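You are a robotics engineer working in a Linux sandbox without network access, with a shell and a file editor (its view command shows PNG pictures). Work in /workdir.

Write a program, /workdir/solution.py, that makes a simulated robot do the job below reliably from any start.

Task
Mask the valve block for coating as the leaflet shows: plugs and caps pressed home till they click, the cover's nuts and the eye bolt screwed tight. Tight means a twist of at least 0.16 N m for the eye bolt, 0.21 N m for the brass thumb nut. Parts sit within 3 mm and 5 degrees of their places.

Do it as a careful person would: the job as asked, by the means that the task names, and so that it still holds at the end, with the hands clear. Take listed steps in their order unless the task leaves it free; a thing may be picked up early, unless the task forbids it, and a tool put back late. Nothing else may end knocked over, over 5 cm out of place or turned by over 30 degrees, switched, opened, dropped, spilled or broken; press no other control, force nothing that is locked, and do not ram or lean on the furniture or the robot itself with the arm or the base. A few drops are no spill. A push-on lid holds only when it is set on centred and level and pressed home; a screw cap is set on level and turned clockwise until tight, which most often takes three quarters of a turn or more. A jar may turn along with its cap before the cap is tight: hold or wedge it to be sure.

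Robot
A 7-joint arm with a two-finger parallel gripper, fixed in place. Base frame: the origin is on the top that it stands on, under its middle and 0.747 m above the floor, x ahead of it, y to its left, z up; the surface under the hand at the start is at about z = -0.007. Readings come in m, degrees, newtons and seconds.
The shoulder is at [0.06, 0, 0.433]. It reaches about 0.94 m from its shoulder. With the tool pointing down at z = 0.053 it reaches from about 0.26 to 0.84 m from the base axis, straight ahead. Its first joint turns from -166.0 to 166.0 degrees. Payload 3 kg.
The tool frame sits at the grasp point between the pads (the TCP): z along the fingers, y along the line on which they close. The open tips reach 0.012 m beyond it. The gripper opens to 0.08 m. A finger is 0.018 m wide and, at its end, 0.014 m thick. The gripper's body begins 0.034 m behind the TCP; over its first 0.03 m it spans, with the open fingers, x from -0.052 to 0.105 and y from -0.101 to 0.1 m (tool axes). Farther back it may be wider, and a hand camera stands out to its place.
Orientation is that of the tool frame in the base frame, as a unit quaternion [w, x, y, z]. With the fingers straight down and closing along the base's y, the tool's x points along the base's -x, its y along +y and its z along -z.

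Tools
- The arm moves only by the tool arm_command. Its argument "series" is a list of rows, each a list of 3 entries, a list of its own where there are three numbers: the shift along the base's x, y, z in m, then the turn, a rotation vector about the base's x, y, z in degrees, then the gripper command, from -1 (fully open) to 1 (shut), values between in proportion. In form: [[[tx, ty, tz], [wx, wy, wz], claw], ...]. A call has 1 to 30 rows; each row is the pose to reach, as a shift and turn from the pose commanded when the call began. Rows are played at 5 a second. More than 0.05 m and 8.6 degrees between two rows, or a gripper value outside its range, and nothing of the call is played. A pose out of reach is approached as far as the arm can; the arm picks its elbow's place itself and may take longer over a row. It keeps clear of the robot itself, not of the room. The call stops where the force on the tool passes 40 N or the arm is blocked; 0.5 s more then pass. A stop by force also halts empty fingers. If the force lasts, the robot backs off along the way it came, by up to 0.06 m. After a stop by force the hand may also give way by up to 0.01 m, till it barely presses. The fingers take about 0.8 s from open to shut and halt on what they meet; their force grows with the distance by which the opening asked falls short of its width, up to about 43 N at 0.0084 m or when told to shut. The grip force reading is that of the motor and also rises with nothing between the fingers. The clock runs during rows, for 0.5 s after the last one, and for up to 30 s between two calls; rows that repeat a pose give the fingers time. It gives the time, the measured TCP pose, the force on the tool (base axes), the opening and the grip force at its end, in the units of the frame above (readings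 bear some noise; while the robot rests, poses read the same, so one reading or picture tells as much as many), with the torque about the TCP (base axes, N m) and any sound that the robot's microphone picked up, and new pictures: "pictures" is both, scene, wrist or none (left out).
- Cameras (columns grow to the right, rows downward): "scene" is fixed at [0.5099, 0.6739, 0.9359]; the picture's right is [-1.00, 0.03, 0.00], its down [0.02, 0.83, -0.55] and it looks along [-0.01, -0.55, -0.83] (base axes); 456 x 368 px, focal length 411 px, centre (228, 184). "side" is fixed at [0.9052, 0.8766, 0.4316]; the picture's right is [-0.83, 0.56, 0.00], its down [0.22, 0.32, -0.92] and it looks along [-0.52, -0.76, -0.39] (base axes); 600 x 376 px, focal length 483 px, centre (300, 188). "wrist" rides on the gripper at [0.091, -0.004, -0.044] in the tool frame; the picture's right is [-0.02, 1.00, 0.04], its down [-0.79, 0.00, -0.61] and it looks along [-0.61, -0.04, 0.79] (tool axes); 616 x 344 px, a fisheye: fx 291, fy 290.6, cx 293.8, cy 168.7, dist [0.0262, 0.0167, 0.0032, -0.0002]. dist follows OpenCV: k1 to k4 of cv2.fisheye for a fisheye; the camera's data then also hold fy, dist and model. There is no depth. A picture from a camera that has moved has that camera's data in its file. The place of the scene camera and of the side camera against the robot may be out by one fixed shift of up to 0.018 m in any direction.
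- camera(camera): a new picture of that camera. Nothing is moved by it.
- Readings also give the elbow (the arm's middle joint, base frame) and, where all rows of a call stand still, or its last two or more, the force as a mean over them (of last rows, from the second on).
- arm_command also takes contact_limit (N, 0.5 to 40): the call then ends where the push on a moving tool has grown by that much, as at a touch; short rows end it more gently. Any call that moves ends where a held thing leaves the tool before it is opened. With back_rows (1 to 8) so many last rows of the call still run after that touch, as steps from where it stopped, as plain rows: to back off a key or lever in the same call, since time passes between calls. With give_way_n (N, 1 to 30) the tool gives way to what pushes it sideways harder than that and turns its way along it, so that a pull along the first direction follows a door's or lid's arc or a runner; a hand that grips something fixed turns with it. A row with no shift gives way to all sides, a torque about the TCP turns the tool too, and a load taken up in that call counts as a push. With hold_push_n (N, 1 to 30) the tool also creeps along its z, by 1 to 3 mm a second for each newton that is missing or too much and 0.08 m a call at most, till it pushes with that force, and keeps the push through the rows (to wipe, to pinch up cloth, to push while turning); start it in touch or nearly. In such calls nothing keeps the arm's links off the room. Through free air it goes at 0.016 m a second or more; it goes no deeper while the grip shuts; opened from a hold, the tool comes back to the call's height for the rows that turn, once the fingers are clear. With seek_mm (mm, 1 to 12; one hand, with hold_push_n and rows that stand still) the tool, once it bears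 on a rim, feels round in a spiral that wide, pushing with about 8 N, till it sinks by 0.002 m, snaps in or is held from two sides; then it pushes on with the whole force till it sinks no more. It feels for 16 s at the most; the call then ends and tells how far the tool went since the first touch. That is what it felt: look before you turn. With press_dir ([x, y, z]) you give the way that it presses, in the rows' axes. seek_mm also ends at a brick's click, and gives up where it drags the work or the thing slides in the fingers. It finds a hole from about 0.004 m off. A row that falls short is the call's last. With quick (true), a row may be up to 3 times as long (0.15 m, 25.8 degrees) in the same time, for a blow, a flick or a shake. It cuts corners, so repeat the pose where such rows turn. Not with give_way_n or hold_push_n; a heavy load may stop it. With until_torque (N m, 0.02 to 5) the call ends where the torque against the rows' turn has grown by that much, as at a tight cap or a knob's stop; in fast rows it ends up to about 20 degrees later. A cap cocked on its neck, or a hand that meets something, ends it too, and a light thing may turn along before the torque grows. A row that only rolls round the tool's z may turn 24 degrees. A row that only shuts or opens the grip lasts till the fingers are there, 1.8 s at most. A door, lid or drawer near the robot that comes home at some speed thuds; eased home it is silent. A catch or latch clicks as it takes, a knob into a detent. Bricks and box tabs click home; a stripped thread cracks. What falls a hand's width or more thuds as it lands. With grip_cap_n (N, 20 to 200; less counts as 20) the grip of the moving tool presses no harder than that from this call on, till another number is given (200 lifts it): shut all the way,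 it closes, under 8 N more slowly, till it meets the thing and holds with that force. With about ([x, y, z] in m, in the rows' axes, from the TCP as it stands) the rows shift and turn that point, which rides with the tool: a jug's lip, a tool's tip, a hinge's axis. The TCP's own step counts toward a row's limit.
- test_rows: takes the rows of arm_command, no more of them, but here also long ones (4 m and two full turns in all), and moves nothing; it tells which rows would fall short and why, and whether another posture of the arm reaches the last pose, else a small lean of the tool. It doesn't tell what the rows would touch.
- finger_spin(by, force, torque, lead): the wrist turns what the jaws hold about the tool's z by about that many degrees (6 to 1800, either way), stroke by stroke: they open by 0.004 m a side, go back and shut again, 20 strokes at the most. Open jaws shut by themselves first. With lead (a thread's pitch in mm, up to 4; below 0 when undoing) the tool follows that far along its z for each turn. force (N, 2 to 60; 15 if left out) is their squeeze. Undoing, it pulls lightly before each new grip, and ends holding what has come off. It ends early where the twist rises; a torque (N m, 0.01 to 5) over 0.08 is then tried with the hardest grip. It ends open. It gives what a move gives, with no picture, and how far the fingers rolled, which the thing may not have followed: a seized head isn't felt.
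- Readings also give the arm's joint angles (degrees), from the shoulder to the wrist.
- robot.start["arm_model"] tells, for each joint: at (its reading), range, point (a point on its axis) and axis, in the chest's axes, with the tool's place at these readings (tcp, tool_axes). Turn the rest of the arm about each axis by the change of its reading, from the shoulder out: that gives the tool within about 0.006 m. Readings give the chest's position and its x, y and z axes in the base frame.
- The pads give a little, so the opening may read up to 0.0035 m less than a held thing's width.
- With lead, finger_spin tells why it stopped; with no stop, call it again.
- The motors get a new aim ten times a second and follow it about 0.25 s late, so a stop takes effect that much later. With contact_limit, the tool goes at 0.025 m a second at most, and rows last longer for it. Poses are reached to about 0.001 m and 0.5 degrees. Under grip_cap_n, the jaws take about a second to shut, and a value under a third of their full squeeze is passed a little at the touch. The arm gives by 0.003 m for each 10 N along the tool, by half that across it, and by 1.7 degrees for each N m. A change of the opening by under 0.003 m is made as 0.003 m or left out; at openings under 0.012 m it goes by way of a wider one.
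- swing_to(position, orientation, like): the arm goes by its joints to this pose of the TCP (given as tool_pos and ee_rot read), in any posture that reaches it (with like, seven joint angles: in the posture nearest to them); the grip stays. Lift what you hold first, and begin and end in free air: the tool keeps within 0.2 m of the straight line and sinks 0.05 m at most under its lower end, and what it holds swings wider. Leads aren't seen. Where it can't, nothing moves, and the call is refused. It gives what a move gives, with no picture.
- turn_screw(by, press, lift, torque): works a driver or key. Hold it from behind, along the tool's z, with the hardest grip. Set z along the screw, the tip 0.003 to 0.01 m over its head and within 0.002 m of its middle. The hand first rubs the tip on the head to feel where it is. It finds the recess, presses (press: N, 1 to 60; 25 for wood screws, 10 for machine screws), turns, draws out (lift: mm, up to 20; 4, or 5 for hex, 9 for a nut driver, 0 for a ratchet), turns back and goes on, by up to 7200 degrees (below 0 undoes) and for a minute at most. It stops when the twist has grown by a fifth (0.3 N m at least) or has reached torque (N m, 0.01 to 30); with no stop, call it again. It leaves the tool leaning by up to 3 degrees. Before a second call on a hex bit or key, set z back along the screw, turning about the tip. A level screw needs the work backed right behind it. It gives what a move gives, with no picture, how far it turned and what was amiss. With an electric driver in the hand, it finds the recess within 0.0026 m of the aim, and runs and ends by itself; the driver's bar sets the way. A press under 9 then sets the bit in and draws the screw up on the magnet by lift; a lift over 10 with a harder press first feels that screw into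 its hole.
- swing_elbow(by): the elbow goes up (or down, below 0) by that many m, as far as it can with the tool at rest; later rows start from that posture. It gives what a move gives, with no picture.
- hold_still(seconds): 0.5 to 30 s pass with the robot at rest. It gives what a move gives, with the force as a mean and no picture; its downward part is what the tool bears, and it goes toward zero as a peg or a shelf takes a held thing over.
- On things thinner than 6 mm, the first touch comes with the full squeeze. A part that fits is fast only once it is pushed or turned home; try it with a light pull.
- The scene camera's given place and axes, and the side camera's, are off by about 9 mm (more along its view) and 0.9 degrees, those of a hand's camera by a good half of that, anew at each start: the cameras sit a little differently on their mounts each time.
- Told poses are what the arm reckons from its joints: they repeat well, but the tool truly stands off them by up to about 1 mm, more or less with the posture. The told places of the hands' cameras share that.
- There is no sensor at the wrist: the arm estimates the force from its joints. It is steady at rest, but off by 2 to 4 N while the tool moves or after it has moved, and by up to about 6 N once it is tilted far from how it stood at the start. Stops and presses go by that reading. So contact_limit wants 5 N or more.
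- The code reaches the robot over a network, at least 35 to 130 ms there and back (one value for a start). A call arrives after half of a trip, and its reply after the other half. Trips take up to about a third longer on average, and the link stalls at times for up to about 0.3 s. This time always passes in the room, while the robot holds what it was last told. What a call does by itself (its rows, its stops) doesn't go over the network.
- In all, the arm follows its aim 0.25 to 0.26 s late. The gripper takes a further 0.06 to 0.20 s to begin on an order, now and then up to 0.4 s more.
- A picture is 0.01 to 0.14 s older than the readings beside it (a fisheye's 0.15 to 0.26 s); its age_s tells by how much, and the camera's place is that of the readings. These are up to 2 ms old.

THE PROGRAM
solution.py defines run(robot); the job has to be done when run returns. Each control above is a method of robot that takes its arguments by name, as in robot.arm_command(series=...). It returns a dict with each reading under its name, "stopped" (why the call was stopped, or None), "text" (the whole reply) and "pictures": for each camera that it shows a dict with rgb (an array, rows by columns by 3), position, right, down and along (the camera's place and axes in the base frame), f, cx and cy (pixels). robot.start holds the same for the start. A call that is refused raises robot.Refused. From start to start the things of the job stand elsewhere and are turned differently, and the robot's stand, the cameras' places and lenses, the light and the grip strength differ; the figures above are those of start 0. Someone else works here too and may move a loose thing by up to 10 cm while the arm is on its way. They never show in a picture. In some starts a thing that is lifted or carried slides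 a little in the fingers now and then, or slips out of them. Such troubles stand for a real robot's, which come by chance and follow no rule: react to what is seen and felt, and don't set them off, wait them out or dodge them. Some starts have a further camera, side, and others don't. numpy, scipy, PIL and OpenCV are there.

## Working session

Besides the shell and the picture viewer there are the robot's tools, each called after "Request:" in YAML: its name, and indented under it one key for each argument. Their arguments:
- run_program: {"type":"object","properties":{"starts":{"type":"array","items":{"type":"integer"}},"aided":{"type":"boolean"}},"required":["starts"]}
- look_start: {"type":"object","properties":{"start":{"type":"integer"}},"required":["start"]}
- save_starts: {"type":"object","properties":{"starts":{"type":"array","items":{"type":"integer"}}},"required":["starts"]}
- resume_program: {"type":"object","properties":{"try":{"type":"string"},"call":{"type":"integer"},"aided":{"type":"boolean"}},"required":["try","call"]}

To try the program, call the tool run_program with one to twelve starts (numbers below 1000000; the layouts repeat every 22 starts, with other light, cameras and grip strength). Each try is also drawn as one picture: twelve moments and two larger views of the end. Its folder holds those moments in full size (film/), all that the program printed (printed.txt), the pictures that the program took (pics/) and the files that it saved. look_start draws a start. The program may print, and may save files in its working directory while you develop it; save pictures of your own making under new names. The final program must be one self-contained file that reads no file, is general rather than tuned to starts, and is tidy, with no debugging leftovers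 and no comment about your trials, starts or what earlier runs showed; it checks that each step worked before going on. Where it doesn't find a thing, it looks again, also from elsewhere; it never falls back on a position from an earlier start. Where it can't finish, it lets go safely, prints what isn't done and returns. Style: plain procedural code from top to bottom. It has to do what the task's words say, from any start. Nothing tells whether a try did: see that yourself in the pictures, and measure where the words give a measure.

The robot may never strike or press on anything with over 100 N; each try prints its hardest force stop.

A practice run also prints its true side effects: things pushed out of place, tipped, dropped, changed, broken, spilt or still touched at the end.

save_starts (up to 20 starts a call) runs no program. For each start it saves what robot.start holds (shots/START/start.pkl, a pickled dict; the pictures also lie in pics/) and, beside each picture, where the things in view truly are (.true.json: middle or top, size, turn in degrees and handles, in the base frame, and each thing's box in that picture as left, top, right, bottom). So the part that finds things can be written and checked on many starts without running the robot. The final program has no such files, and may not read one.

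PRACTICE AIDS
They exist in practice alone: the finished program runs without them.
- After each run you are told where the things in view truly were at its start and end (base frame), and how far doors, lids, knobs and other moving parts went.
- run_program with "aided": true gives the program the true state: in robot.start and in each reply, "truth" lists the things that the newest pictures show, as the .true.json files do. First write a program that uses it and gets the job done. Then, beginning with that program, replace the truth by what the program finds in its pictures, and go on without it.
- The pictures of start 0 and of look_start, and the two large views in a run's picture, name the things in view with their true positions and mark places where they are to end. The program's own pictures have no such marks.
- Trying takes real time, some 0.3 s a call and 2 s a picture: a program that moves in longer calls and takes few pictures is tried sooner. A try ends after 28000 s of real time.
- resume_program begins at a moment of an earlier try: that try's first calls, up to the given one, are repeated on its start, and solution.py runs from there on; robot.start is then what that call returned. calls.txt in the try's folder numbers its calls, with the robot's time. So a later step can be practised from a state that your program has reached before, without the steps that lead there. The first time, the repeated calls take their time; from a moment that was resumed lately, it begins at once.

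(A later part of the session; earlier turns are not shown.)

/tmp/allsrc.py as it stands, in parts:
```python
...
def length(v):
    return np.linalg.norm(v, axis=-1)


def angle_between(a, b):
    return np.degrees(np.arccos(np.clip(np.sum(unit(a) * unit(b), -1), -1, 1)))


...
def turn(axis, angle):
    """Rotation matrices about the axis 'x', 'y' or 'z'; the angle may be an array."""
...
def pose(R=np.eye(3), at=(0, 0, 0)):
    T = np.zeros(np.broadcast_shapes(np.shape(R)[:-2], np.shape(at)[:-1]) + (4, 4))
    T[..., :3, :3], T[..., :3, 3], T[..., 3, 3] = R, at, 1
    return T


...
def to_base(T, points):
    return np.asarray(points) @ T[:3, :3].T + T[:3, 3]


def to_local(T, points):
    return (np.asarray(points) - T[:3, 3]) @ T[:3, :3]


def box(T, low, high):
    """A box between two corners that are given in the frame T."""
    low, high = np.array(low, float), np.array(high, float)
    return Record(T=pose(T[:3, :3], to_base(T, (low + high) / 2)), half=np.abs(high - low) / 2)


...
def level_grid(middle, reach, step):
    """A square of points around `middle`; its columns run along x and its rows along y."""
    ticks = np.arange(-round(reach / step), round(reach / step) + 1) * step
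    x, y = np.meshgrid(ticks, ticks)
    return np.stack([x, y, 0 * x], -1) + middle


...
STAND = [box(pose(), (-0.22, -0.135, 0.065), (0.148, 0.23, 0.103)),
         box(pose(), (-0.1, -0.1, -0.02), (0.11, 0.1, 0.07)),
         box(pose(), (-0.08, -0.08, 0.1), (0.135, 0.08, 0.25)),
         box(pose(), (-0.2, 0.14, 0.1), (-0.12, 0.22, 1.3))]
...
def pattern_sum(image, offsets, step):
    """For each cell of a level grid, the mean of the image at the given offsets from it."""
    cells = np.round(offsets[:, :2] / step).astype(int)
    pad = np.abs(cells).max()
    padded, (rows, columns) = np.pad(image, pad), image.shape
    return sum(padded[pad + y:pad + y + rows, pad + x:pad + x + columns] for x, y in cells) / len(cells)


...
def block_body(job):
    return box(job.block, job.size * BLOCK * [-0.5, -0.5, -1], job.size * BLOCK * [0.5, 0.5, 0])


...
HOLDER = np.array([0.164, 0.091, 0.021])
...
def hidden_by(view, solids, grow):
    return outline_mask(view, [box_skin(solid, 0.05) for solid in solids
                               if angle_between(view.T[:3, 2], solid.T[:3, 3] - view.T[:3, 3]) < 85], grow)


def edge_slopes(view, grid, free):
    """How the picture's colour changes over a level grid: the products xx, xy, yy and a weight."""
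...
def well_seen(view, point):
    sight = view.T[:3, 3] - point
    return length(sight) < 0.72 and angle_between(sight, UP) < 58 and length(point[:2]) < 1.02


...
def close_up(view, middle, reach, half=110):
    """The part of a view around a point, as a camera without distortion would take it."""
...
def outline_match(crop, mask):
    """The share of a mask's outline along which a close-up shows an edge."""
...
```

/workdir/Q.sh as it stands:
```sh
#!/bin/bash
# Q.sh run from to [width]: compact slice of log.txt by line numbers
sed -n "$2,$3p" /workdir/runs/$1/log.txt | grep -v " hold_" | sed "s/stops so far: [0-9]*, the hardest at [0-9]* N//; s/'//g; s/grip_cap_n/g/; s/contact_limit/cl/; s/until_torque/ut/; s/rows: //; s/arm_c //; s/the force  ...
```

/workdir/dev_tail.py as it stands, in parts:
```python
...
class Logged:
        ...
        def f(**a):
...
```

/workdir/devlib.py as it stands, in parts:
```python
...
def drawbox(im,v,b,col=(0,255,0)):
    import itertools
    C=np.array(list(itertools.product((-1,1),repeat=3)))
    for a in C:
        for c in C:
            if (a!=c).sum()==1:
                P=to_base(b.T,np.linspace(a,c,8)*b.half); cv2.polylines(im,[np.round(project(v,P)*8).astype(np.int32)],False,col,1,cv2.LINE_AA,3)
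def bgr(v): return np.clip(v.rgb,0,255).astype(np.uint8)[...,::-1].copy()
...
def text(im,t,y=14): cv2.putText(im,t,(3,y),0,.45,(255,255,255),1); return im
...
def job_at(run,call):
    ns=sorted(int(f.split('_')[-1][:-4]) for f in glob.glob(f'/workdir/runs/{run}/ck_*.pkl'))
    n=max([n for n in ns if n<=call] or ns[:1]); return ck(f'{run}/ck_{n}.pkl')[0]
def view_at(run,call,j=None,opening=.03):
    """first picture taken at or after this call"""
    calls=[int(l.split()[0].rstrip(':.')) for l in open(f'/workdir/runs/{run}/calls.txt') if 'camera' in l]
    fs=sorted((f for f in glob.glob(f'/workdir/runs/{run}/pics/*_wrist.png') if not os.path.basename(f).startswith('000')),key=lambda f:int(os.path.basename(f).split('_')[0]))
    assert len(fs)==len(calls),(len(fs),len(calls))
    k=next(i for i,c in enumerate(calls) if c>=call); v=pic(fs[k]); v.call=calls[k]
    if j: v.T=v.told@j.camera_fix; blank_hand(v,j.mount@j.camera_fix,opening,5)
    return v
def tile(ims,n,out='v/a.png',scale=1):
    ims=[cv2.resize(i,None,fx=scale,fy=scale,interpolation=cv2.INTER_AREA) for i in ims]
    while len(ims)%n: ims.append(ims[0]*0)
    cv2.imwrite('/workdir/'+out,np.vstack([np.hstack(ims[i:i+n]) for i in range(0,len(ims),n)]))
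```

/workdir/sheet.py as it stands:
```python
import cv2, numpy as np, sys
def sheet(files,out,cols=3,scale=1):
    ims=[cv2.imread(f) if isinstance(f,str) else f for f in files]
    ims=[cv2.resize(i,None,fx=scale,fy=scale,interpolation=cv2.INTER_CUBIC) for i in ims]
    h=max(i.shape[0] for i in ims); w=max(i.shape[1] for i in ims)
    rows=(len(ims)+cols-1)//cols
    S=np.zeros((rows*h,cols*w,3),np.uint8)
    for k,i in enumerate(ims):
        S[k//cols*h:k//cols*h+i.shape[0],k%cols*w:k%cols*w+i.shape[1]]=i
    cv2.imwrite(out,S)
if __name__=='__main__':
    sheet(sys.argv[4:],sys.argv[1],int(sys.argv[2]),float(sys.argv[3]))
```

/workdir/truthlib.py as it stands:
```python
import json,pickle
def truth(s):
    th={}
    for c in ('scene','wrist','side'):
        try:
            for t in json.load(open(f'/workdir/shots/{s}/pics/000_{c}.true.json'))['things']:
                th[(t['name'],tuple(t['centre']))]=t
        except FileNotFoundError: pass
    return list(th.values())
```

```bash
cd /workdir && bash Q.sh 046_start126 1 145 190; cat runs/046_start126/printed.txt | head -30
```

```text
1 2.0 swing {q: [28 -15 7 139 24 63 63] dq: 0 err: .3} [.3779 .295 .4033] F [1.2 -1.6 .4] M -.07 o .08 .1
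4 5.9 swing {q: [4 -9 -1 139 15 88 18] dq: 0 err: .8} [.3826 .0713 .3641] F [.5 .1 .5] M .03 o .08 .0
7 9.5 swing {q: [51 -12 0 146 22 86 -6] dq: 2 err: .6} [.1884 .277 .3467] F [1.5 -1.0 1.0] M -.3 o .08 .0
10 12.3 swing {q: [43 -17 3 142 -4 75 -12] dq: 1 err: .6} [.3196 .2522 .383] F [-.4 2.1 -.7] M -.04 o .08 .1
13 16.1 swing {q: [57 -14 2 142 1 51 -81] dq: 0 err: .3} [.2856 .3832 .3757] F [.2 -1.0 .2] M -.09 o .08 .0
16 20.8 swing {q: [7 10 44 138 -9 -5 -182] dq: 4 err: .7} [.4242 .4826 .365] F [-1.4 1.6 -.4] M -.26 o .08 .2
19 23.9 swing {q: [24 -6 12 140 6 26 -189] dq: 0 err: .4} [.4939 .3125 .3833] F [-.5 1.9 -.4] M -.26 o .08 .1
22 33.1 swing {q: [42 5 11 144 -14 30 -105] dq: 1 err: .6} [.3476 .3722 .252] F [1.4 .3 1.9] M -.2 o .08 .0
23 35.8 swing {q: [63 15 6 148 -32 34 -21] dq: 1 err: .5} [.2057 .3503 .1505] F [1.1 1.9 .7] M -.1 o .08 .0
26 39.0 swing {q: [61 21 9 138 -20 49 -57] dq: 2 err: .5} [.2169 .3626 .1484] F [2.0 .3 -.2] M -.33 o .08 .1
29 43.0 swing {q: [48 38 5 114 6 68 9] dq: 0 err: .5} [.3106 .3784 .1233] F [-.9 -.1 -.6] M .13 o .08 .0
32 46.2 swing {q: [52 17 8 146 -4 37 3] dq: 0 err: .7} [.2448 .3223 .1427] F [1.0 .7 -.1] M -.24 o .08 .0
35 49.5 swing {q: [31 43 5 115 28 78 16] dq: 1 err: .5} [.3259 .3165 .1079] F [-1.1 -2.6 -.5] M -.51 o .08 .0
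38 52.6 swing {q: [30 24 10 141 43 47 21] dq: 0 err: .7} [.2979 .2982 .1309] F [-.9 -.2 1.0] M -.15 o .08 .1
41 58.9 swing {q: [64 11 6 150 -29 36 -24] dq: 1 err: .5} [.2002 .3451 .1698] F [.7 .5 .2] M .05 o .08 .0
44 62.1 {g: 200 (2 [0 0 0] .0 .3)} [.2004 .345 .1698] F [.7 .3 .2] M .07 o .0279 .1
45 63.9 swing {q: [49 23 -6 160 -39 -4 -52] dq: 5 err: .6} [.2637 .2638 .099] F [-1.3 2.0 .8] M -.22 o .0279 .0
46 66.1 {cl: 10 (8 [.0 .0 -40.0] .0 .3)} [.2639 .2633 .0583] F [.4 .6 2.5] M .05 o .0279 .1
47 67.5 {g: 200 (2 [0 0 0] .0 1.0)} [.2638 .2632 .0584] F [1.2 1.2 2.7] M .02 o .0093 36.3
48 73.1 {(25 [70.7 70.7 .0] .0 1.0)} [.3318 .3313 .0541] F [-4.6 -4.7 -5.1] M -.18 o .0093 35.6
49 74.8 {g: 200 (2 [0 0 0] .0 .3)} [.3318 .3313 .0541] F [-1.4 -.3 -.4] M -.09 o .0282 .0
50 76.2 {(4 [.0 .0 40.0] .0 .3)} [.3344 .3337 .0982] F [.7 .5 .1] M -.26 o .0282 .1
51 78.0 swing {q: [66 10 5 151 -28 36 -23] dq: 1 err: .7} [.2 .3448 .1701] F [-.5 1.8 -1.7] M -.08 o .0282 .1
# block_by_holes 10 [-3.38  1.59] .1
54 82.0 swing {q: [43 17 3 142 42 30 48] dq: 0 err: .3} [.3584 .3386 .17] F [-2.0 -.7 .1] M -.19 o .0282 .1
# draw_block [.289 .344 .037] 56.3 1.75
# checkpoint 56
# ===== red 56 83.1 01:30
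57 85.2 swing {q: [25 30 -1 140 30 29 15] dq: 0 err: .3} [.4233 .1716 .0804] F [-1.5 1.4 .1] M -.02 o .0282 .0
# likeliest 1 red .93 tilt 90 [.359 .184 .01]
60 89.2 swing {q: [30 31 6 154 34 -6 82] dq: 2 err: .2} [.3708 .1726 .0655] F [.2 1.2 .6] M -.17 o .0282 .1
# likeliest 2 red .95 tilt 90 [.359 .184 .01]
# way_to_shift
63 97.5 {g: 200 (2 [0 0 0] .0 -.04)} [.3708 .1726 .0655] F [-.1 1.0 .4] M -.18 o .0422 .1
64 98.6 swing {q: [31 27 3 149 33 -1 81] dq: 0 err: .6} [.4258 .1986 .0965] F [-.6 -2.0 -.8] M -.21 o .0422 .0
65 101.2 swing {q: [28 32 4 148 19 14 7] dq: 0 err: .3} [.3587 .1838 .052] F [.9 1.3 .3] M -.07 o .0422 .1
# refit .93 [ .4  .5 -.9]
68 104.9 {cl: 10 (9 [.4 .5 -40.0] .9 -.04)} [.3584 .1841 .0121] F [-.6 .2 1.7] M -.15 o .0422 .1
69 106.5 {g: 20 (2 [0 0 0] .0 1.0)} [.3585 .1841 .0122] F [-1.3 -.6 3.0] M -.06 o .0325 17.1
70 108.0 {(4 [.0 .0 40.0] .0 1.0)} [.359 .1844 .0515] F [1.2 1.0 -2.9] M -.07 o .0325 17.3
71 109.8 swing {q: [19 30 5 158 20 7 -1] dq: 1 err: .9} [.328 .1103 .0526] F [-2.3 3.0 -.6] M .04 o .0325 16.9
72 112.7 {cl: 7 (11 [.0 .0 -40.0] .0 1.0)} [.3277 .1109 .0123] F [.4 -.4 1.2] M .02 o .0325 17.0
73 113.9 {g: 200 (2 [0 0 0] .0 -.04)} [.3276 .1109 .0123] F [.3 -.5 1.5] M .03 o .0418 .1
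74 115.3 {(4 [.0 .0 40.0] .0 -.04)} [.3274 .1111 .0527] F [-.1 -.1 -1.1] M -.28 o .0418 .0
75 116.7 swing {q: [18 26 1 147 14 26 6] dq: 0 err: .7} [.3907 .124 .0839] F [-1.9 .4 -.6] M -.06 o .0418 .0
# likeliest 1 red .93 tilt 90 [.332 .111 .01]
78 121.0 swing {q: [21 30 -1 150 -8 20 89] dq: 2 err: .5} [.3628 .1138 .0592] F [.8 .8 .2] M .05 o .0418 .0
# likeliest 2 red .95 tilt 90 [.332 .111 .01]
81 123.9 {g: 200 (2 [0 0 0] .0 .32)} [.3629 .1138 .0593] F [1.0 .8 .2] M .06 o .0276 .1
82 127.1 swing {q: [33 30 2 141 -57 46 -5] dq: 0 err: .4} [.3872 .1465 .0831] F [.1 1.6 -1.9] M -.08 o .0276 .0
83 128.1 swing {q: [34 34 2 146 -59 43 1] dq: 0 err: 1.1} [.3299 .1256 .0529] F [2.5 1.6 -2.8] M -.38 o .0276 .0
# refit .95 [ .1  1.  -0. ]
86 131.8 {cl: 10 (9 [.2 1.0 -40.0] .0 .32)} [.3312 .1265 .013] F [1.2 .4 .4] M -.1 o .0276 .0
87 133.6 {g: 20 (2 [0 0 0] .0 1.0)} [.3312 .1265 .013] F [1.0 .7 .3] M -.09 o .0105 17.6
88 135.0 {(4 [.0 .0 40.0] .0 1.0)} [.3311 .1263 .0524] F [1.2 .5 -2.4] M -.32 o .0105 17.0
89 138.1 swing {q: [35 35 6 125 -14 60 -74] dq: 1 err: .6} [.3696 .24 .0963] F [.8 -1.5 -1.4] M -.13 o .0105 17.4
90 140.8 swing {q: [36 36 10 106 30 76 -149] dq: 2 err: .6} [.3563 .4402 .1989] F [-.8 -.5 -.4] M -.06 o .0105 17.2
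91 141.9 swing {q: [36 49 10 101 29 68 -152] dq: 3 err: .5} [.3568 .4394 .0988] F [-2.2 -.8 1.0] M -.13 o .0105 17.5
92 143.6 {cl: 10 (5 [.0 .0 -22.8] .0 1.0)} [.3557 .4396 .0865] F [-1.0 -1.2 .6] M -.19 o .0109 18.8 stopped in row 5: touch
# TROUBLE in set_in a move ended short: stopped in row 5: touch
93 144.6 {(2 [.0 .0 20.2] .0 1.0)} [.3568 .4394 .1065] F [-.9 -1.2 -1.6] M -.17 o .0109 18.9
94 145.9 swing {q: [32 45 12 99 26 72 -150] dq: 1 err: .8} [.4022 .4352 .1468] F [-2.2 -1.9 -1.9] M -.4 o .0109 18.7
95 148.1 swing {q: [33 40 14 114 20 34 -129] dq: 99 err: 87.0} [.4267 .4411 .1077] F [-.1 -.8 .0] M -.03 o .0109 18.9  stopped: the force on the tool passed its limit at 42 N (the readings a
# TROUBLE in lay_down a swing ended short: the force on the tool passed its limit at 42 N (the readings are from after the stop)
96 149.0 {(1 [.0 .0 2.0] .0 1.0)} [.4267 .4413 .1085] F [.1 -.5 -1.4] M -.02 o .0109 19.2 
97 150.3 swing {q: [34 42 14 105 19 37 -127] dq: 0 err: .6} [.4682 .4849 .1381] F [.1 -1.1 -.6] M -.11 o .0109 18.9 
98 153.2 swing {q: [32 50 12 99 33 42 -42] dq: 0 err: .4} [.4782 .4765 .094] F [-1.0 -1.1 .2] M -.06 o .0109 19.1 
99 156.0 swing {q: [30 57 11 93 47 47 44] dq: 0 err: .2} [.4877 .471 .0536] F [-.7 -.4 1.1] M -.03 o .0109 19.4 
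100 159.0 {cl: 7 (11 [.0 .0 -40.0] .0 1.0)} [.4878 .4708 .0181] F [-1.0 .6 2.1] M -.09 o .0109 19.3  stopped in row 11: touch
101 160.2 {g: 200 (2 [0 0 0] .0 .5)} [.4878 .4709 .0181] F [-1.1 .7 1.9] M -.07 o .0198 .0 
102 161.6 {(4 [.0 .0 40.0] .0 .5)} [.4878 .4705 .0581] F [-1.9 .3 -1.9] M -.23 o .0198 .1 
103 163.9 swing {q: [41 17 5 142 41 29 48] dq: 2 err: .4} [.3582 .3385 .1698] F [1.0 2.2 .0] M -.11 o .0198 .1 
# block_by_holes 10 [.01 .24] -.02
106 167.7 swing {q: [44 56 6 89 28 32 84] dq: 0 err: .3} [.5013 .5441 .0806] F [-1.0 -.4 -.3] M .06 o .0198 .0 
# likeliest 1 red .89 tilt 72 [.455 .603 .01]
109 170.6 swing {q: [51 58 5 95 8 9 66] dq: 0 err: .8} [.4634 .5893 .0658] F [1.6 .3 -.8] M -.04 o .0198 .0 
# likeliest 2 red .85 tilt 90 [.455 .603 .01]
# way_to_shift
112 174.4 {g: 200 (2 [0 0 0] .0 .16)} [.4634 .5893 .0659] F [1.5 .1 -.7] M -.02 o .0338 .1 
113 176.0 swing {q: [55 63 2 78 -3 39 53] dq: 1 err: .5} [.4448 .6016 .0495] F [.7 .4 -1.3] M -.09 o .0338 .0 
# refit .85 [ .1  .2 -.2]
116 179.0 {cl: 10 (9 [.1 .2 -40.0] .2 .16)} [.4454 .6026 .0372] F [-.8 .3 .7] M -.09 o .0338 .1  stopped in row 6: touch
# TROUBLE in pick a move ended short: stopped in row 6: touch
117 180.8 {(6 [.0 .0 69.5] .0 .16)} [.445 .6016 .1059] F [.0 1.7 -2.2] M -.18 o .0338 .0 
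118 183.4 swing {q: [41 17 5 142 41 29 48] dq: 2 err: .3} [.3583 .3386 .1702] F [-.8 1.2 1.1] M -.24 o .0338 .1 
# block_by_holes 10 [ .12 -.16] -.01
121 186.8 swing {q: [38 47 4 105 36 30 69] dq: 0 err: .4} [.5199 .4343 .0885] F [-1.2 -.4 .1] M -.16 o .0338 .1 
# likeliest 1 red .95 tilt 72 [.481 .478 .01]
124 191.3 swing {q: [39 47 5 104 32 32 -25] dq: 0 err: .5} [.4914 .4572 .0899] F [-1.2 -.5 .1] M -.08 o .0338 .1 
125 194.3 swing {q: [38 46 9 104 24 34 -116] dq: 1 err: .1} [.4624 .4773 .0919] F [.2 .5 -.2] M -.13 o .0338 .0 
# likeliest 2 red .95 tilt 72 [.481 .478 .01]
128 198.0 {g: 200 (2 [0 0 0] .0 .32)} [.4624 .4772 .0918] F [-.1 .7 -.1] M -.14 o .027 .1 
129 200.8 swing {q: [36 51 9 100 33 38 -33] dq: 1 err: .3} [.4772 .4704 .0723] F [-1.6 .7 -.5] M -.36 o .027 .1 
130 203.6 swing {q: [34 55 7 95 45 43 48] dq: 0 err: .7} [.4904 .4678 .0551] F [-1.2 .1 1.8] M -.12 o .027 .0 
# refit .95 [-.4  .1  .5]
133 207.3 {cl: 10 (9 [-.3 .2 -40.0] .5 .32)} [.4909 .4675 .0152] F [-.8 .0 1.0] M -.14 o .027 .0 
134 209.1 {g: 20 (2 [0 0 0] .0 1.0)} [.4905 .4677 .0152] F [-.4 .0 .8] M -.12 o .0109 17.0 
135 210.5 {(4 [.0 .0 40.0] .0 1.0)} [.4911 .4676 .0548] F [-.6 -.2 -1.2] M -.17 o .0109 17.7 
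136 214.0 swing {q: [32 46 13 107 36 45 -48] dq: 1 err: .7} [.4241 .4566 .0952] F [-.7 .9 -.2] M -.05 o .0109 17.2 
137 217.1 swing {q: [32 36 16 119 30 48 -147] dq: 0 err: .5} [.3532 .4302 .1299] F [-1.1 1.0 -.6] M -.08 o .0109 17.2 
138 218.1 swing {q: [31 36 16 126 31 44 -150] dq: 0 err: .2} [.3155 .3839 .0997] F [-.9 .1 .0] M -.05 o .0109 17.2 
139 219.8 {cl: 10 (5 [.0 .0 -22.8] .0 1.0)} [.3154 .3839 .0765] F [-2.0 -.3 1.2] M -.05 o .0109 17.5 
140 222.2 {cl: 8 (9 [.0 .0 -17.2] .0 1.0)} [.3155 .3834 .06] F [-1.8 .3 .4] M -.03 o .0112 18.2 
141 223.4 {g: 200 (2 [0 0 0] .0 .49)} [.3155 .3834 .0599] F [-1.7 .0 .6] M -.05 o .0201 .0 
142 224.8 {(4 [.0 .0 40.0] .0 .49)} [.3156 .3836 .0993] F [-1.7 -1.5 -.9] M -.22 o .0201 .1 
# set_in None
143 226.8 swing {q: [52 27 2 134 -5 16 -150] dq: 0 err: .6} [.3541 .4304 .1408] F [.5 -.6 -.8] M -.25 o .0201 .0 
144 227.8 swing {q: [52 27 3 142 -6 11 -149] dq: 1 err: .4} [.3152 .3835 .1108] F [.9 1.6 .7] M -.07 o .0201 .0 
145 229.1 {g: 200 (2 [0 0 0] .0 1.0)} [.3153 .3836 .1108] F [1.1 1.6 .8] M -.08 o .0 27.0 
148 232.4 {cl: 10 (7 [.0 .0 -35.0] .0 1.0)} [.3152 .3833 .0756] F [.2 .7 .8] M -.05 o .0 26.7 
149 235.8 {cl: 20 (16 [.0 .0 -15.0] .0 1.0)} [.3157 .384 .0712] F [-2.5 1.2 3.2] M -.04 o .0 26.8 heard: snap  stopped in row 14: touch
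150 237.2 {(4 [.0 .0 40.0] .0 1.0)} [.3154 .383 .1109] F [-2.3 1.0 -1.7] M .0 o .0 26.4 
151 238.0 {(1 [.0 .0 2.0] .0 1.0)} [.3155 .3834 .1131] F [-.5 .9 -1.4] M -.3 o .0 26.2 
152 241.2 swing {q: [46 22 4 142 17 21 -50] dq: 1 err: .5} [.3478 .351 .1397] F [-.1 .9 -1.0] M -.16 o .0 26.2 
153 244.3 swing {q: [43 17 3 142 41 29 48] dq: 1 err: .7} [.3576 .3389 .1701] F [-1.1 1.1 -1.2] M -.15 o .0 26.8 
# block_by_holes 9 [-.06 -.04] .07
# checkpoint 155
# ===== red 155 245.5 01:32
156 248.2 swing {q: [47 56 3 87 31 34 84] dq: 1 err: .4} [.4975 .5559 .0833] F [-2.3 -1.4 .8] M -.21 o .0 26.7 
# likeliest 1 red .88 tilt 72 [.455 .603 .01]
159 251.1 swing {q: [54 57 3 94 17 9 59] dq: 1 err: .5} [.4637 .5892 .0667] F [-.3 1.0 -1.8] M -.05 o .0 26.8 
# likeliest 2 red .84 tilt 90 [.454 .603 .01]
# way_to_shift
162 254.8 {g: 200 (2 [0 0 0] .0 .16)} [.4639 .5889 .0665] F [-.7 1.5 -1.1] M -.1 o .0341 .0 
163 256.1 swing {q: [54 62 2 82 16 14 60] dq: 0 err: .4} [.501 .6357 .0955] F [-1.0 .7 .1] M -.12 o .0341 .0 
164 257.5 swing {q: [69 65 -15 77 21 41 42] dq: 0 err: .2} [.4447 .6022 .05] F [1.3 .7 -.1] M -.08 o .0341 .2 
# refit .84 [.5 .3 .7]
167 260.4 {cl: 10 (9 [.5 .2 -40.0] .7 .16)} [.4443 .6019 .0371] F [-1.5 -.3 2.0] M -.1 o .0341 .6  stopped in row 5: touch
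# TROUBLE in pick a move ended short: stopped in row 5: touch
168 262.2 {(6 [.0 .0 69.6] .0 .16)} [.4446 .6021 .1061] F [-1.5 1.4 -1.3] M -.29 o .0341 .1 
169 264.8 swing {q: [42 17 4 142 42 29 48] dq: 0 err: .2} [.3583 .3389 .1702] F [-2.5 .3 .9] M -.33 o .0341 .0 
Trying again, since a move ended short: stopped in row 5: the force on the tool changed by as much as was asked; the commanded pose now lies on the row's line, as far along as the tool got.
While freeing the hand: a swing ended short: the force on the tool passed its limit at 42 N (the readings are from after the stop); the commanded pose is now the measured one.
Trying again, since a move ended short: stopped in row 6: the force on the tool changed by as much as was asked; the commanded pose now lies on the row's line, as far along as the tool got.
Trying again, since a move ended short: stopped in row 5: the force on the tool changed by as much as was asked; the commanded pose now lies on the row's line, as far along as the tool got.
Trying again, since a move ended short: stopped in row 5: the force on the tool changed by as much as was asked; the commanded pose now lies on the row's line, as far along as the tool got.
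Trying again, since a move ended short: stopped in row 5: the force on the tool changed by as much as was asked; the commanded pose now lies on the row's line, as far along as the tool got.
Trying again, since a move ended short: stopped in row 5: the force on the tool changed by as much as was asked; the commanded pose now lies on the row's line, as far along as the tool got.
Trying again, since a move ended short: stopped in row 5: the force on the tool changed by as much as was asked; the commanded pose now lies on the row's line, as far along as the tool got.
Trying again, since a move ended short: stopped in row 6: the force on the tool changed by as much as was asked; the commanded pose now lies on the row's line, as far along as the tool got.
Trying again, since a move ended short: stopped in row 5: the force on the tool changed by as much as was asked; the commanded pose now lies on the row's line, as far along as the tool got.
Trying again, since a move ended short: stopped in row 6: the force on the tool changed by as much as was asked; the commanded pose now lies on the row's line, as far along as the tool got.
Trying again, since a move ended short: stopped in row 6: the force on the tool changed by as much as was asked; the commanded pose now lies on the row's line, as far along as the tool got.
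Trying again, since a move ended short: stopped in row 5: the force on the tool changed by as much as was asked; the commanded pose now lies on the row's line, as far along as the tool got.
Stopped, since no try with a red has worked. Not fitted: red, blue, blue, blue, green, green, cap, cap, cap, cap, cover, nut, nut, eye bolt.
```

View /workdir/runs/046_start126/film.png

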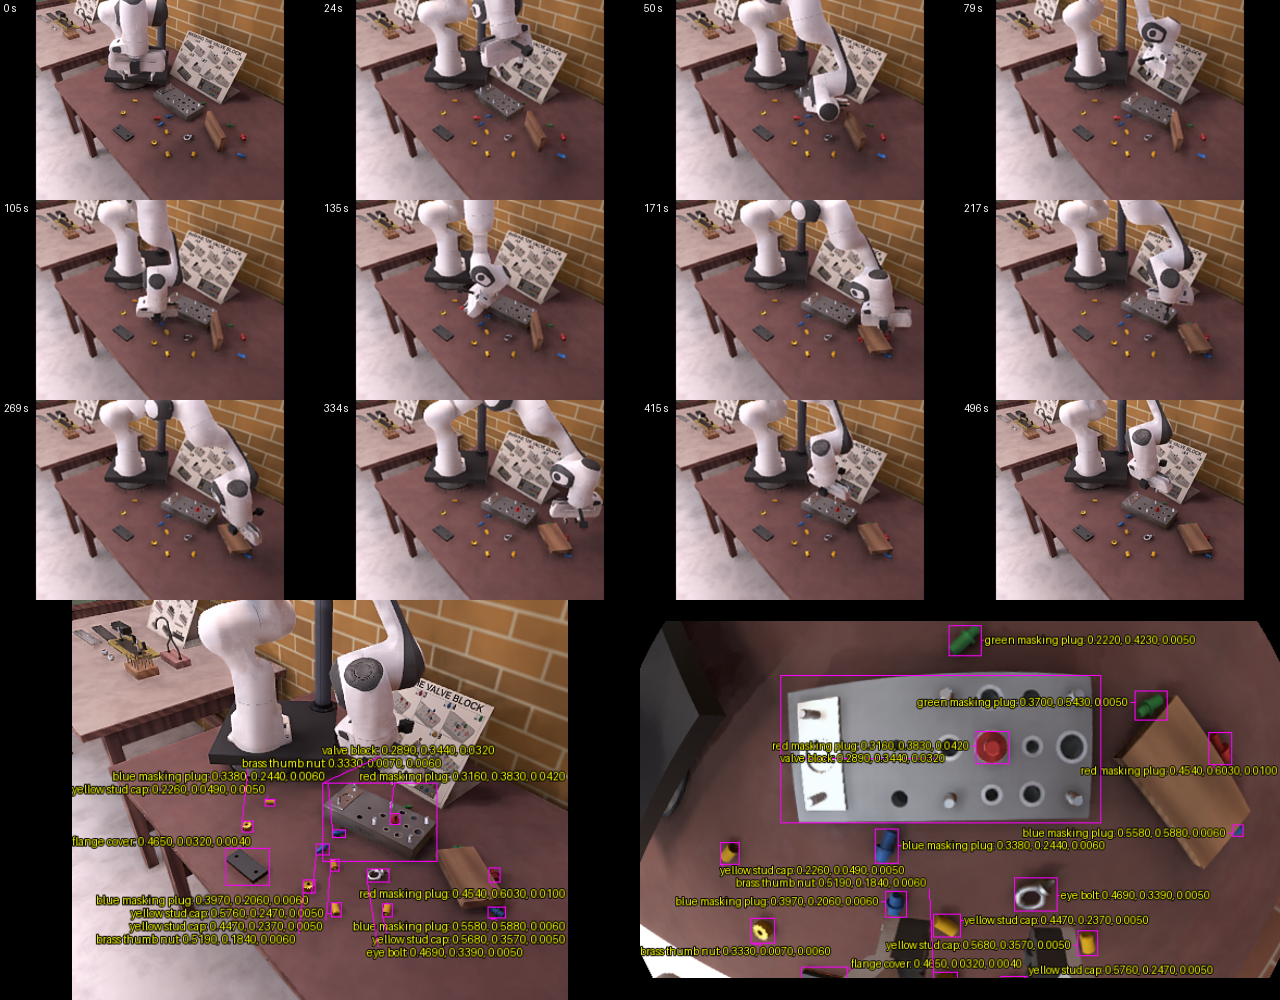

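```bash
cd /workdir && cat > t21.py <<'E'
from devlib import *
run='046_start126'
j=job_at(run,56)
print(j.holder.T,j.holder.half,j.size)
ims=[]
for c in (5,8,11,14,17,20):
    v=view_at(run,c,j,.08); im=bgr(v); drawbox(im,v,j.holder); drawbox(im,v,j.leaflet,(255,0,0)); ims.append(im)
tile(ims,2)
E
python t21.py
```

```text
[[-0.6691 -0.7431  0.      0.6427]
 [ 0.7431 -0.6691  0.      0.6638]
 [ 0.      0.      1.      0.0807]
 [ 0.      0.      0.      1.    ]] [0.0465 0.0107 0.0839] 1.0229592648385653
```

View /workdir/v/a.png

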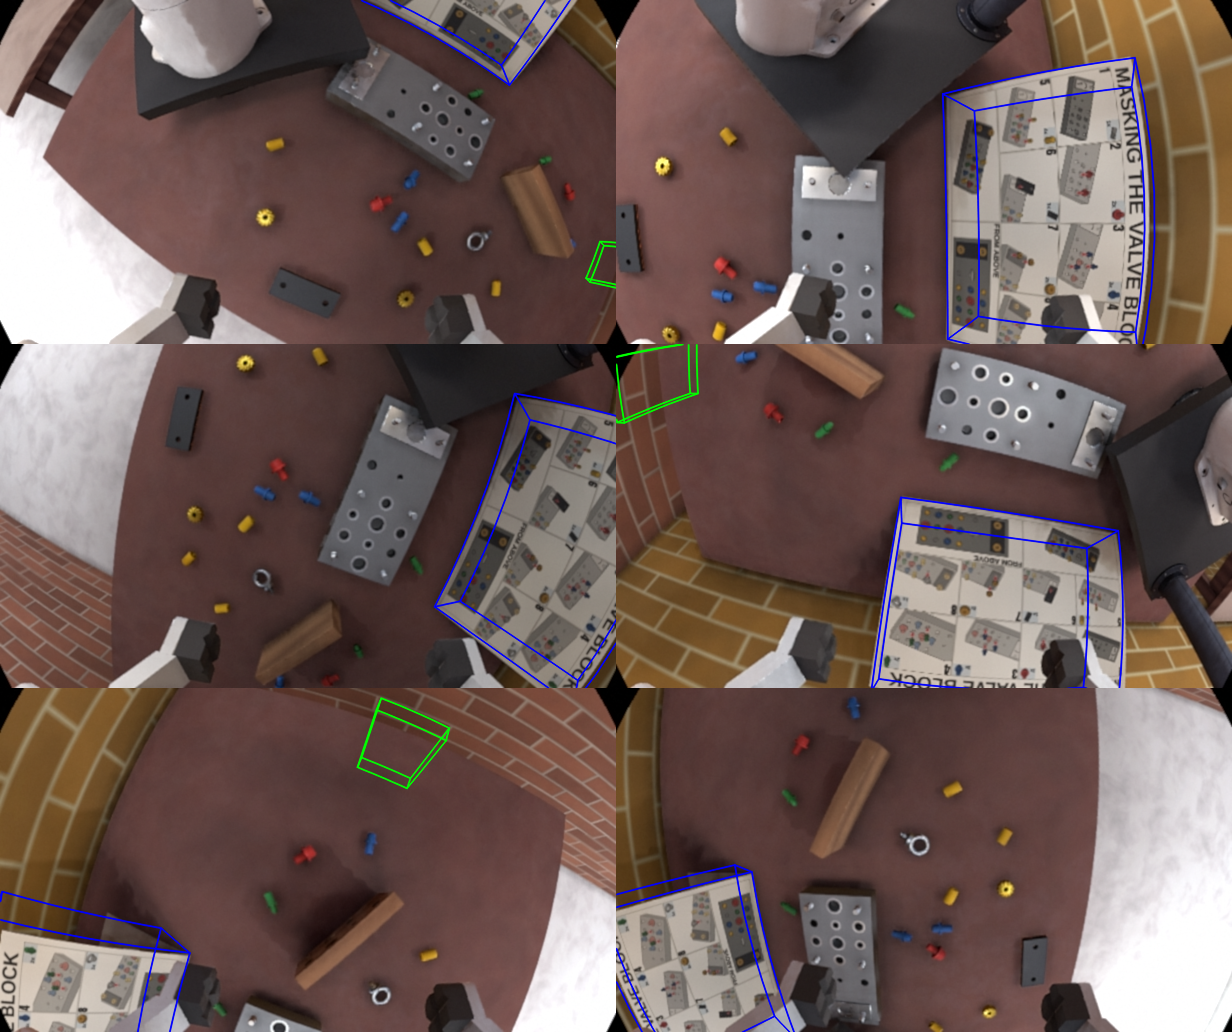

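```bash
cd /workdir && ls runs | tr '\n' ' '; echo; cat truthlib.py; nproc; free -g | head -2; python - <<'E'
from truthlib import truth
for s in range(26):
    t=truth(s)
    print(s,[(k if isinstance(k,str) else k.get('name')) for k in t][:3] if s==0 else '')
E
ls shots | tr '\n' ' '
```

```text
003_start0 004_start0 005_start1 005_start2 006_start0 006_start10 006_start11 006_start3 006_start4 006_start5 006_start6 006_start7 006_start8 006_start9 007_start12 007_start13 007_start14 007_start15 007_start16 007_start17 007_start18 007_start19 007_start20 007_start21 008_start0 008_start2 009_start31 009_start35 009_start38 009_start42 009_start45 009_start55 010_start42 011_start42 012_start42 013_start0 014_start0 015_start0 016_start0 017_start0 018_start0 019_start0 020_start0 021_start0 022_start0 023_start0 024_start0 025_start0 026_start0 027_start0 027_start7 028_start0 029_start0 030_start0 031_start0 032_start0 033_start0 034_start0 035_start0 036_start0 037_start0 038_start0 039_start101 039_start102 039_start103 039_start107 040_start101 040_start102 040_start103 041_start105 041_start106 041_start107 041_start108 041_start109 041_start111 042_start108 042_start110 042_start115 042_start116 042_start117 042_start118 043_start116 044_start110 044_start116 044_start118 044_start119 044_start120 044_start121 045_start126 046_start112 046_start113 046_start114 046_start120 046_start122 046_start126 
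import json,pickle
def truth(s):
    th={}
    for c in ('scene','wrist','side'):
        try:
            for t in json.load(open(f'/workdir/shots/{s}/pics/000_{c}.true.json'))['things']:
                th[(t['name'],tuple(t['centre']))]=t
        except FileNotFoundError: pass
    return list(th.values())
2
               total        used        free      shared  buff/cache   available
Mem:               3           0           3           0           0           3
0 ['flange cover', 'red masking plug', 'red masking plug']
1 
2 
3 
4 
5 
6 
7 
8 
9 
10 
11 
12 
13 
14 
15 
16 
17 
18 
19 
20 
21 
22 
23 
24 
25 
0 1 10 11 12 13 14 15 16 17 18 19 2 20 21 22 23 24 25 3 4 5 6 7 8 9 
```

```bash
cd /workdir && cat > t22.py <<'E'
from devlib import *
ims=[]; data={}
seen=set()
for d in sorted(glob.glob('runs/0[34]*_start*'),reverse=True):
    run=os.path.basename(d); s=int(run.split('start')[1])
    cks=sorted(int(f.split('_')[-1][:-4]) for f in glob.glob(d+'/ck_*.pkl'))
    if not cks or cks[0]>80 or s in seen: continue
    try:
        j=job_at(run,0)
        calls=[int(l.split()[0].rstrip(':.')) for l in open(d+'/calls.txt') if 'camera' in l]
        vs=[view_at(run,c,j,.08) for c in calls if c<=cks[0]]
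    except Exception as e:
        print(run,'skip',e); continue
    seen.add(s); data[s]=run
    high=[v for v in vs if v.T[2,3]>.33]
    v=min(high,key=lambda v:angle_between(v.T[:3,2],j.holder.T[:3,3]-v.T[:3,3]))
    c=close_up(v,j.holder.T[:3,3],.17); im=bgr(c); drawbox(im,c,j.holder); ims.append((s%22,text(im,f'{s} L{s%22}')))
    print(run,s%22,len(vs),len(high),j.holder.T[:3,3],j.holder.half*2,to_local(j.block,j.holder.T[:3,3]))
pickle.dump(data,open('surveys.pkl','wb'))
tile([i for _,i in sorted(ims,key=lambda x:x[0])],6)
E
python t22.py
```

```text
046_start126 16 16 7 [0.6427 0.6638 0.0807] [0.0931 0.0215 0.1678] [ 0.4621 -0.1164  0.0441]
046_start122 12 14 7 [0.2372 0.2397 0.0079] [0.1585 0.0879 0.0203] [ 0.3268  0.0352 -0.0274]
046_start120 10 14 7 [0.3081 0.025  0.0032] [0.1581 0.0877 0.0202] [ 0.3388 -0.0246 -0.0274]
046_start114 4 14 7 [0.5311 0.0391 0.0055] [0.1601 0.0888 0.0205] [ 0.2817  0.0174 -0.0277]
046_start113 3 14 7 [ 0.3393 -0.3628  0.0022] [0.1748 0.097  0.0224] [ 0.271  -0.0366 -0.0303]
046_start112 2 14 7 [ 0.5649 -0.4284  0.037 ] [0.1646 0.0211 0.0913] [ 0.2328 -0.114   0.0066]
044_start121 11 14 7 [0.6963 0.1498 0.0061] [0.1565 0.0868 0.02  ] [ 0.2756 -0.0253 -0.0271]
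044_start119 9 14 7 [0.6776 0.1082 0.0067] [0.1588 0.0881 0.0203] [ 0.3149 -0.1231 -0.0275]
044_start118 8 14 7 [0.6479 0.1699 0.0014] [0.1564 0.0868 0.02  ] [ 0.2754 -0.0237 -0.0271]
044_start116 6 14 7 [ 0.707 -0.227  0.007] [0.1589 0.0882 0.0204] [ 0.3086 -0.0391 -0.0275]
044_start110 0 14 7 [ 0.3283 -0.0957  0.0031] [0.1625 0.0902 0.0208] [ 0.3204 -0.0717 -0.0281]
042_start117 7 13 7 [0.6747 0.2718 0.0066] [0.1581 0.0877 0.0202] [ 0.3141 -0.0357 -0.0274]
042_start115 5 13 7 [ 0.5732 -0.2623  0.038 ] [0.1592 0.0204 0.0883] [ 0.3135 -0.1258  0.0064]
042_start108 20 15 9 [0.1796 0.3828 0.0381] [0.1569 0.0201 0.0871] [0.2948 0.0142 0.0063]
041_start111 1 13 7 [0.6498 0.2232 0.0098] [0.1728 0.0959 0.0221] [ 0.3109 -0.1173 -0.0299]
041_start109 21 13 7 [0.7007 0.1569 0.0035] [0.1583 0.0878 0.0203] [ 0.2425 -0.0698 -0.0274]
041_start107 19 13 7 [ 0.5705 -0.1486  0.0097] [0.1765 0.098  0.0226] [ 0.2536 -0.1183 -0.0306]
041_start106 18 13 7 [0.6885 0.236  0.0038] [0.1586 0.088  0.0203] [ 0.2335 -0.2056 -0.0275]
041_start105 17 13 7 [0.7069 0.2685 0.0107] [0.1717 0.0952 0.022 ] [ 0.2655  0.0045 -0.0297]
040_start103 15 13 7 [ 0.6697 -0.2299  0.0014] [0.1665 0.0924 0.0213] [ 0.2358 -0.0953 -0.0288]
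040_start102 14 13 7 [0.7524 0.1606 0.0097] [0.1756 0.0974 0.0225] [ 0.2654 -0.005  -0.0304]
040_start101 13 13 7 [0.1242 0.2972 0.0079] [0.1596 0.0885 0.0204] [ 0.294  -0.0389 -0.0276]
036_start0 skip (67, 79)
035_start0 skip (102, 114)
```

View /workdir/v/a.png

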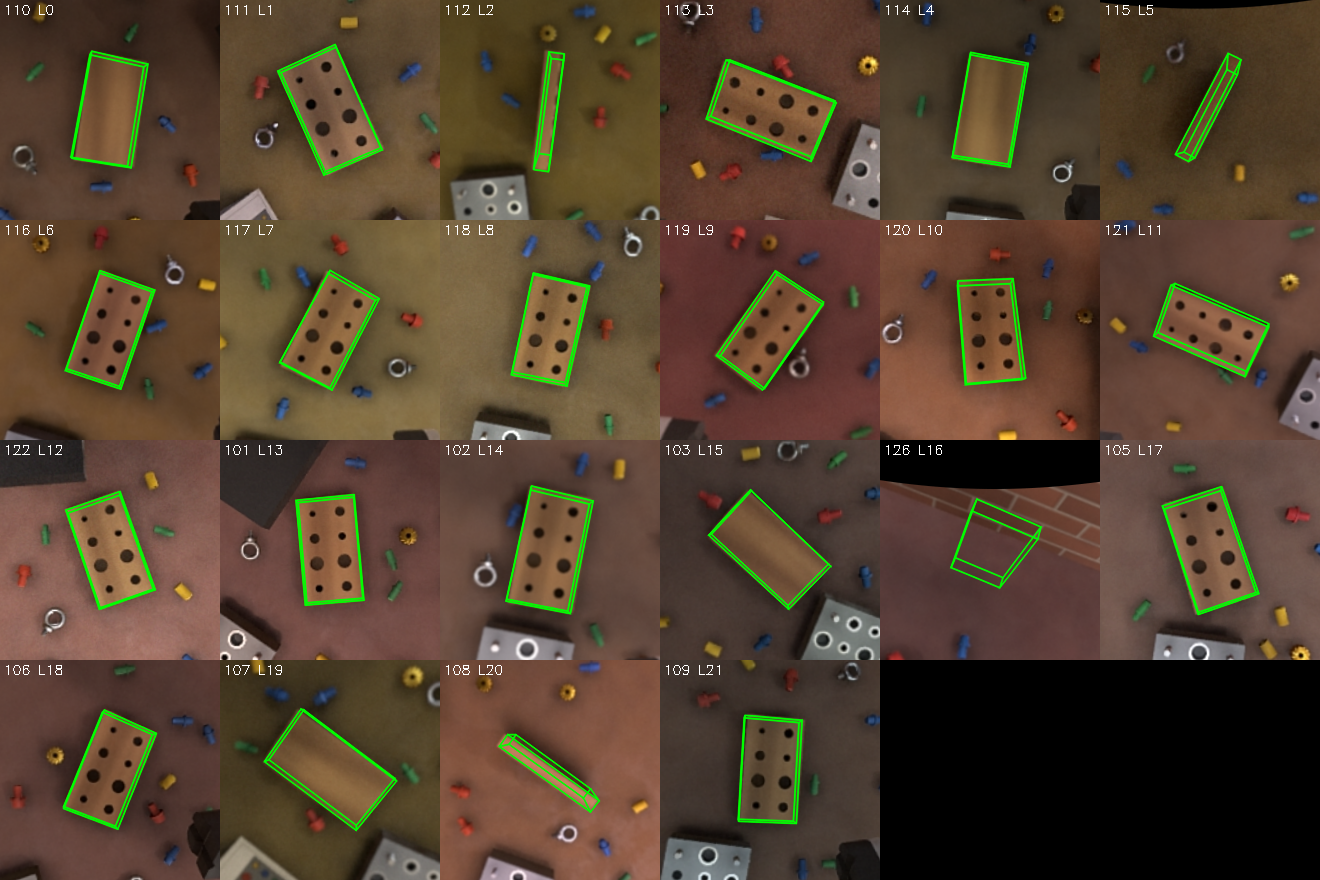

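```bash
cd /workdir && cat > t23.py <<'E'
from devlib import *
data=pickle.load(open('surveys.pkl','rb'))
def holder_guesses(job, views):
    step, yaws = 0.003, np.arange(0, 180, 3)
    frees = [view.free * ~hidden_by(view, [block_body(job), job.leaflet, STAND[0]], 2) for view in views]
    for order in ((0, 1, 2), (0, 2, 1), (1, 2, 0)):
        long, wide, high = job.size * HOLDER[list(order)]
        grid = level_grid(np.r_[to_base(job.block, (0.12, 0, 0))[:2], job.bench + high], 0.45, step)
        slopes = [edge_slopes(view, grid, free) for view, free in zip(views, frees)]
        weights = sum(slope[3] for slope in slopes) + 0.5
        edges = {}
        for yaw in yaws:
            c, s = np.float32(turn('z', yaw)[:2, 0])
            edges[yaw] = 0.1 / weights
            for xx, xy, yy, weight in slopes:
                across = c * c * xx + 2 * c * s * xy + s * s * yy
                edges[yaw] += weight / weights * across / (across + 8 * (xx + yy - across) + 0.025 ** 2)
        along = np.linspace(-0.44, 0.44, 12)[:, None]
        scores=[]
        for yaw in yaws:
            x, y, _ = turn('z', yaw).T
            sides = [pattern_sum(edges[yaw], end * long * x + along[::2] * wide * y, step) for end in (-0.5, 0.5)]
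            sides += [pattern_sum(edges[(yaw + 90) % 180], end * wide * y + along * long * x, step)
                      for end in (-0.5, 0.5)]
            scores.append((sides[0] * sides[1]) ** 0.2 * (sides[2] * sides[3]) ** 0.3)
        score,yaw,grid=np.max(scores,0).ravel(),yaws[np.argmax(scores,0).ravel()],grid.reshape(-1,3)
        for _ in range(3):
            i=score.argmax()
            yield score[i],box(pose(turn('z',yaw[i]),grid[i]), (-long / 2, -wide / 2, -high), (long / 2, wide / 2, 0))
            score[length(grid-grid[i])<.03]=0
def outl(job,views,solid):
    out=[]
    for v in views:
        if well_seen(v,solid.T[:3,3]):
            crop=close_up(v,solid.T[:3,3],.125)
            crop.free&=~hidden_by(crop,[block_body(job),job.leaflet,STAND[0]],2)
            m=hidden_by(crop,[solid],0)
            share=crop.free[m].mean()
            out.append((share**2,outline_match(crop,m)))
    out=np.reshape(out,(-1,2))
    return out[:,0]@out[:,1]/(out[:,0].sum()+.5),out[:,0].sum()
for s,run in sorted(data.items(),key=lambda x:x[0]%22):
    if len(sys.argv)>1 and s%2!=int(sys.argv[1]): continue
    j=job_at(run,0)
    calls=[int(l.split()[0].rstrip(':.')) for l in open(f'runs/{run}/calls.txt') if 'camera' in l][1:10]
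    vs=[v for v in (view_at(run,c,j,.08) for c in calls) if v.T[2,3]>.33][:6]
    t=time.time()
    res=[(sc,*outl(j,vs,b),length(b.T[:3,3]-j.holder.T[:3,3])<.006) for sc,b in holder_guesses(j,vs)]
    print(s%22,' '.join(f"{'*' if k else ' '}{a:.2f}/{b:.2f}({n:.0f})" for a,b,n,k in res),round(time.time()-t),flush=True)
E
python t23.py 0 > /tmp/a0 & python t23.py 1 > /tmp/a1; wait; cat /tmp/a0 /tmp/a1
```

```text
0 *0.84/0.69(4)  0.35/0.26(4)  0.32/0.34(4)  0.39/0.27(4)  0.36/0.14(3)  0.36/0.19(4)  0.50/0.17(1)  0.48/0.13(3)  0.42/0.09(1) 1
2  0.34/0.31(4)  0.30/0.07(0)  0.30/0.27(5) *0.66/0.69(4)  0.42/0.00(0)  0.40/0.00(0)  0.50/0.12(2)  0.48/0.00(0)  0.47/0.00(0) 1
4 *0.88/0.74(5)  0.37/0.26(5)  0.35/0.42(5)  0.36/0.26(5)  0.35/0.20(5)  0.31/0.15(5)  0.44/0.13(3)  0.44/0.11(3)  0.43/0.10(2) 1
6 *0.87/0.71(5)  0.45/0.32(5)  0.42/0.34(5)  0.38/0.47(2)  0.35/0.18(5)  0.35/0.28(5)  0.55/0.12(2)  0.47/0.14(1)  0.41/0.11(1) 1
8 *0.80/0.71(5)  0.48/0.42(5)  0.40/0.41(5)  0.41/0.33(1)  0.39/0.17(1)  0.36/0.33(5)  0.49/0.15(1)  0.46/0.11(2)  0.44/0.22(2) 1
10 *0.81/0.66(5)  0.43/0.34(5)  0.42/0.45(5)  0.43/0.39(1)  0.43/0.50(2)  0.38/0.24(5)  0.40/0.17(3)  0.40/0.31(5)  0.38/0.24(5) 1
12 *0.78/0.67(5)  0.42/0.38(5)  0.41/0.40(5)  0.41/0.16(0)  0.37/0.23(5)  0.36/0.29(1)  0.49/0.14(1)  0.48/0.14(1)  0.42/0.26(4) 1
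14 *0.86/0.69(5)  0.47/0.46(4)  0.42/0.42(3)  0.42/0.09(2)  0.40/0.27(5)  0.38/0.30(3)  0.48/0.15(1)  0.46/0.00(0)  0.45/0.12(1) 1
16  0.36/0.41(2)  0.36/0.21(0)  0.35/0.24(1)  0.62/0.57(3)  0.48/0.14(1)  0.46/0.22(1) *0.66/0.15(1)  0.56/0.15(1)  0.54/0.09(1) 1
18 *0.81/0.68(3)  0.44/0.39(3)  0.40/0.00(0)  0.39/0.26(3)  0.39/0.16(2)  0.38/0.00(0)  0.44/0.21(2)  0.42/0.11(2)  0.41/0.18(2) 1
20  0.35/0.07(0)  0.34/0.28(2)  0.33/0.27(5) *0.67/0.56(4)  0.34/0.24(5)  0.32/0.14(2)  0.43/0.12(1)  0.40/0.07(2)  0.39/0.09(1) 1
1 *0.83/0.70(3)  0.45/0.33(4)  0.41/0.30(4)  0.38/0.22(4)  0.35/0.17(0)  0.34/0.10(1)  0.45/0.13(1)  0.41/0.15(2)  0.40/0.19(3) 2
3 *0.84/0.69(5)  0.58/0.47(5)  0.45/0.42(5)  0.36/0.24(4)  0.36/0.28(5)  0.34/0.21(3)  0.52/0.18(1)  0.52/0.18(2)  0.49/0.16(2) 1
5  0.30/0.15(1)  0.30/0.22(5)  0.29/0.19(0) *0.59/0.68(5)  0.34/0.31(1)  0.34/0.19(1)  0.40/0.10(2)  0.39/0.12(2)  0.37/0.12(2) 1
7 *0.81/0.63(4)  0.47/0.39(5)  0.39/0.33(4)  0.38/0.29(4)  0.37/0.24(4)  0.32/0.24(2)  0.52/0.17(3)  0.47/0.13(1)  0.45/0.16(3) 1
9 *0.86/0.73(5)  0.45/0.46(5)  0.44/0.38(1)  0.40/0.38(1)  0.39/0.38(5)  0.36/0.19(5)  0.53/0.12(1)  0.42/0.09(2)  0.41/0.13(1) 1
11 *0.87/0.72(4)  0.49/0.41(4)  0.38/0.29(4)  0.39/0.20(4)  0.39/0.22(4)  0.37/0.17(1)  0.46/0.17(3)  0.44/0.12(3)  0.39/0.05(1) 1
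13 *0.83/0.74(5)  0.46/0.39(5)  0.43/0.47(4)  0.40/0.25(5)  0.37/0.49(2)  0.37/0.20(2)  0.41/0.10(1)  0.39/0.10(1)  0.38/0.06(1) 1
15 *0.86/0.66(4)  0.42/0.27(2)  0.38/0.26(4)  0.40/0.16(3)  0.39/0.20(4)  0.38/0.09(2)  0.53/0.15(3)  0.51/0.11(3)  0.49/0.11(2) 1
17 *0.83/0.66(4)  0.46/0.42(4)  0.44/0.34(4)  0.38/0.23(4)  0.36/0.24(2)  0.36/0.26(3)  0.49/0.10(2)  0.46/0.14(0)  0.45/0.14(0) 1
19 *0.84/0.70(4)  0.34/0.26(4)  0.33/0.42(4)  0.43/0.17(1)  0.41/0.19(1)  0.40/0.20(1)  0.54/0.16(1)  0.50/0.17(1)  0.50/0.12(1) 1
21 *0.85/0.69(4)  0.45/0.45(4)  0.43/0.41(4)  0.41/0.26(4)  0.40/0.00(0)  0.38/0.25(4)  0.52/0.13(2)  0.43/0.10(2)  0.42/0.03(1) 1
```

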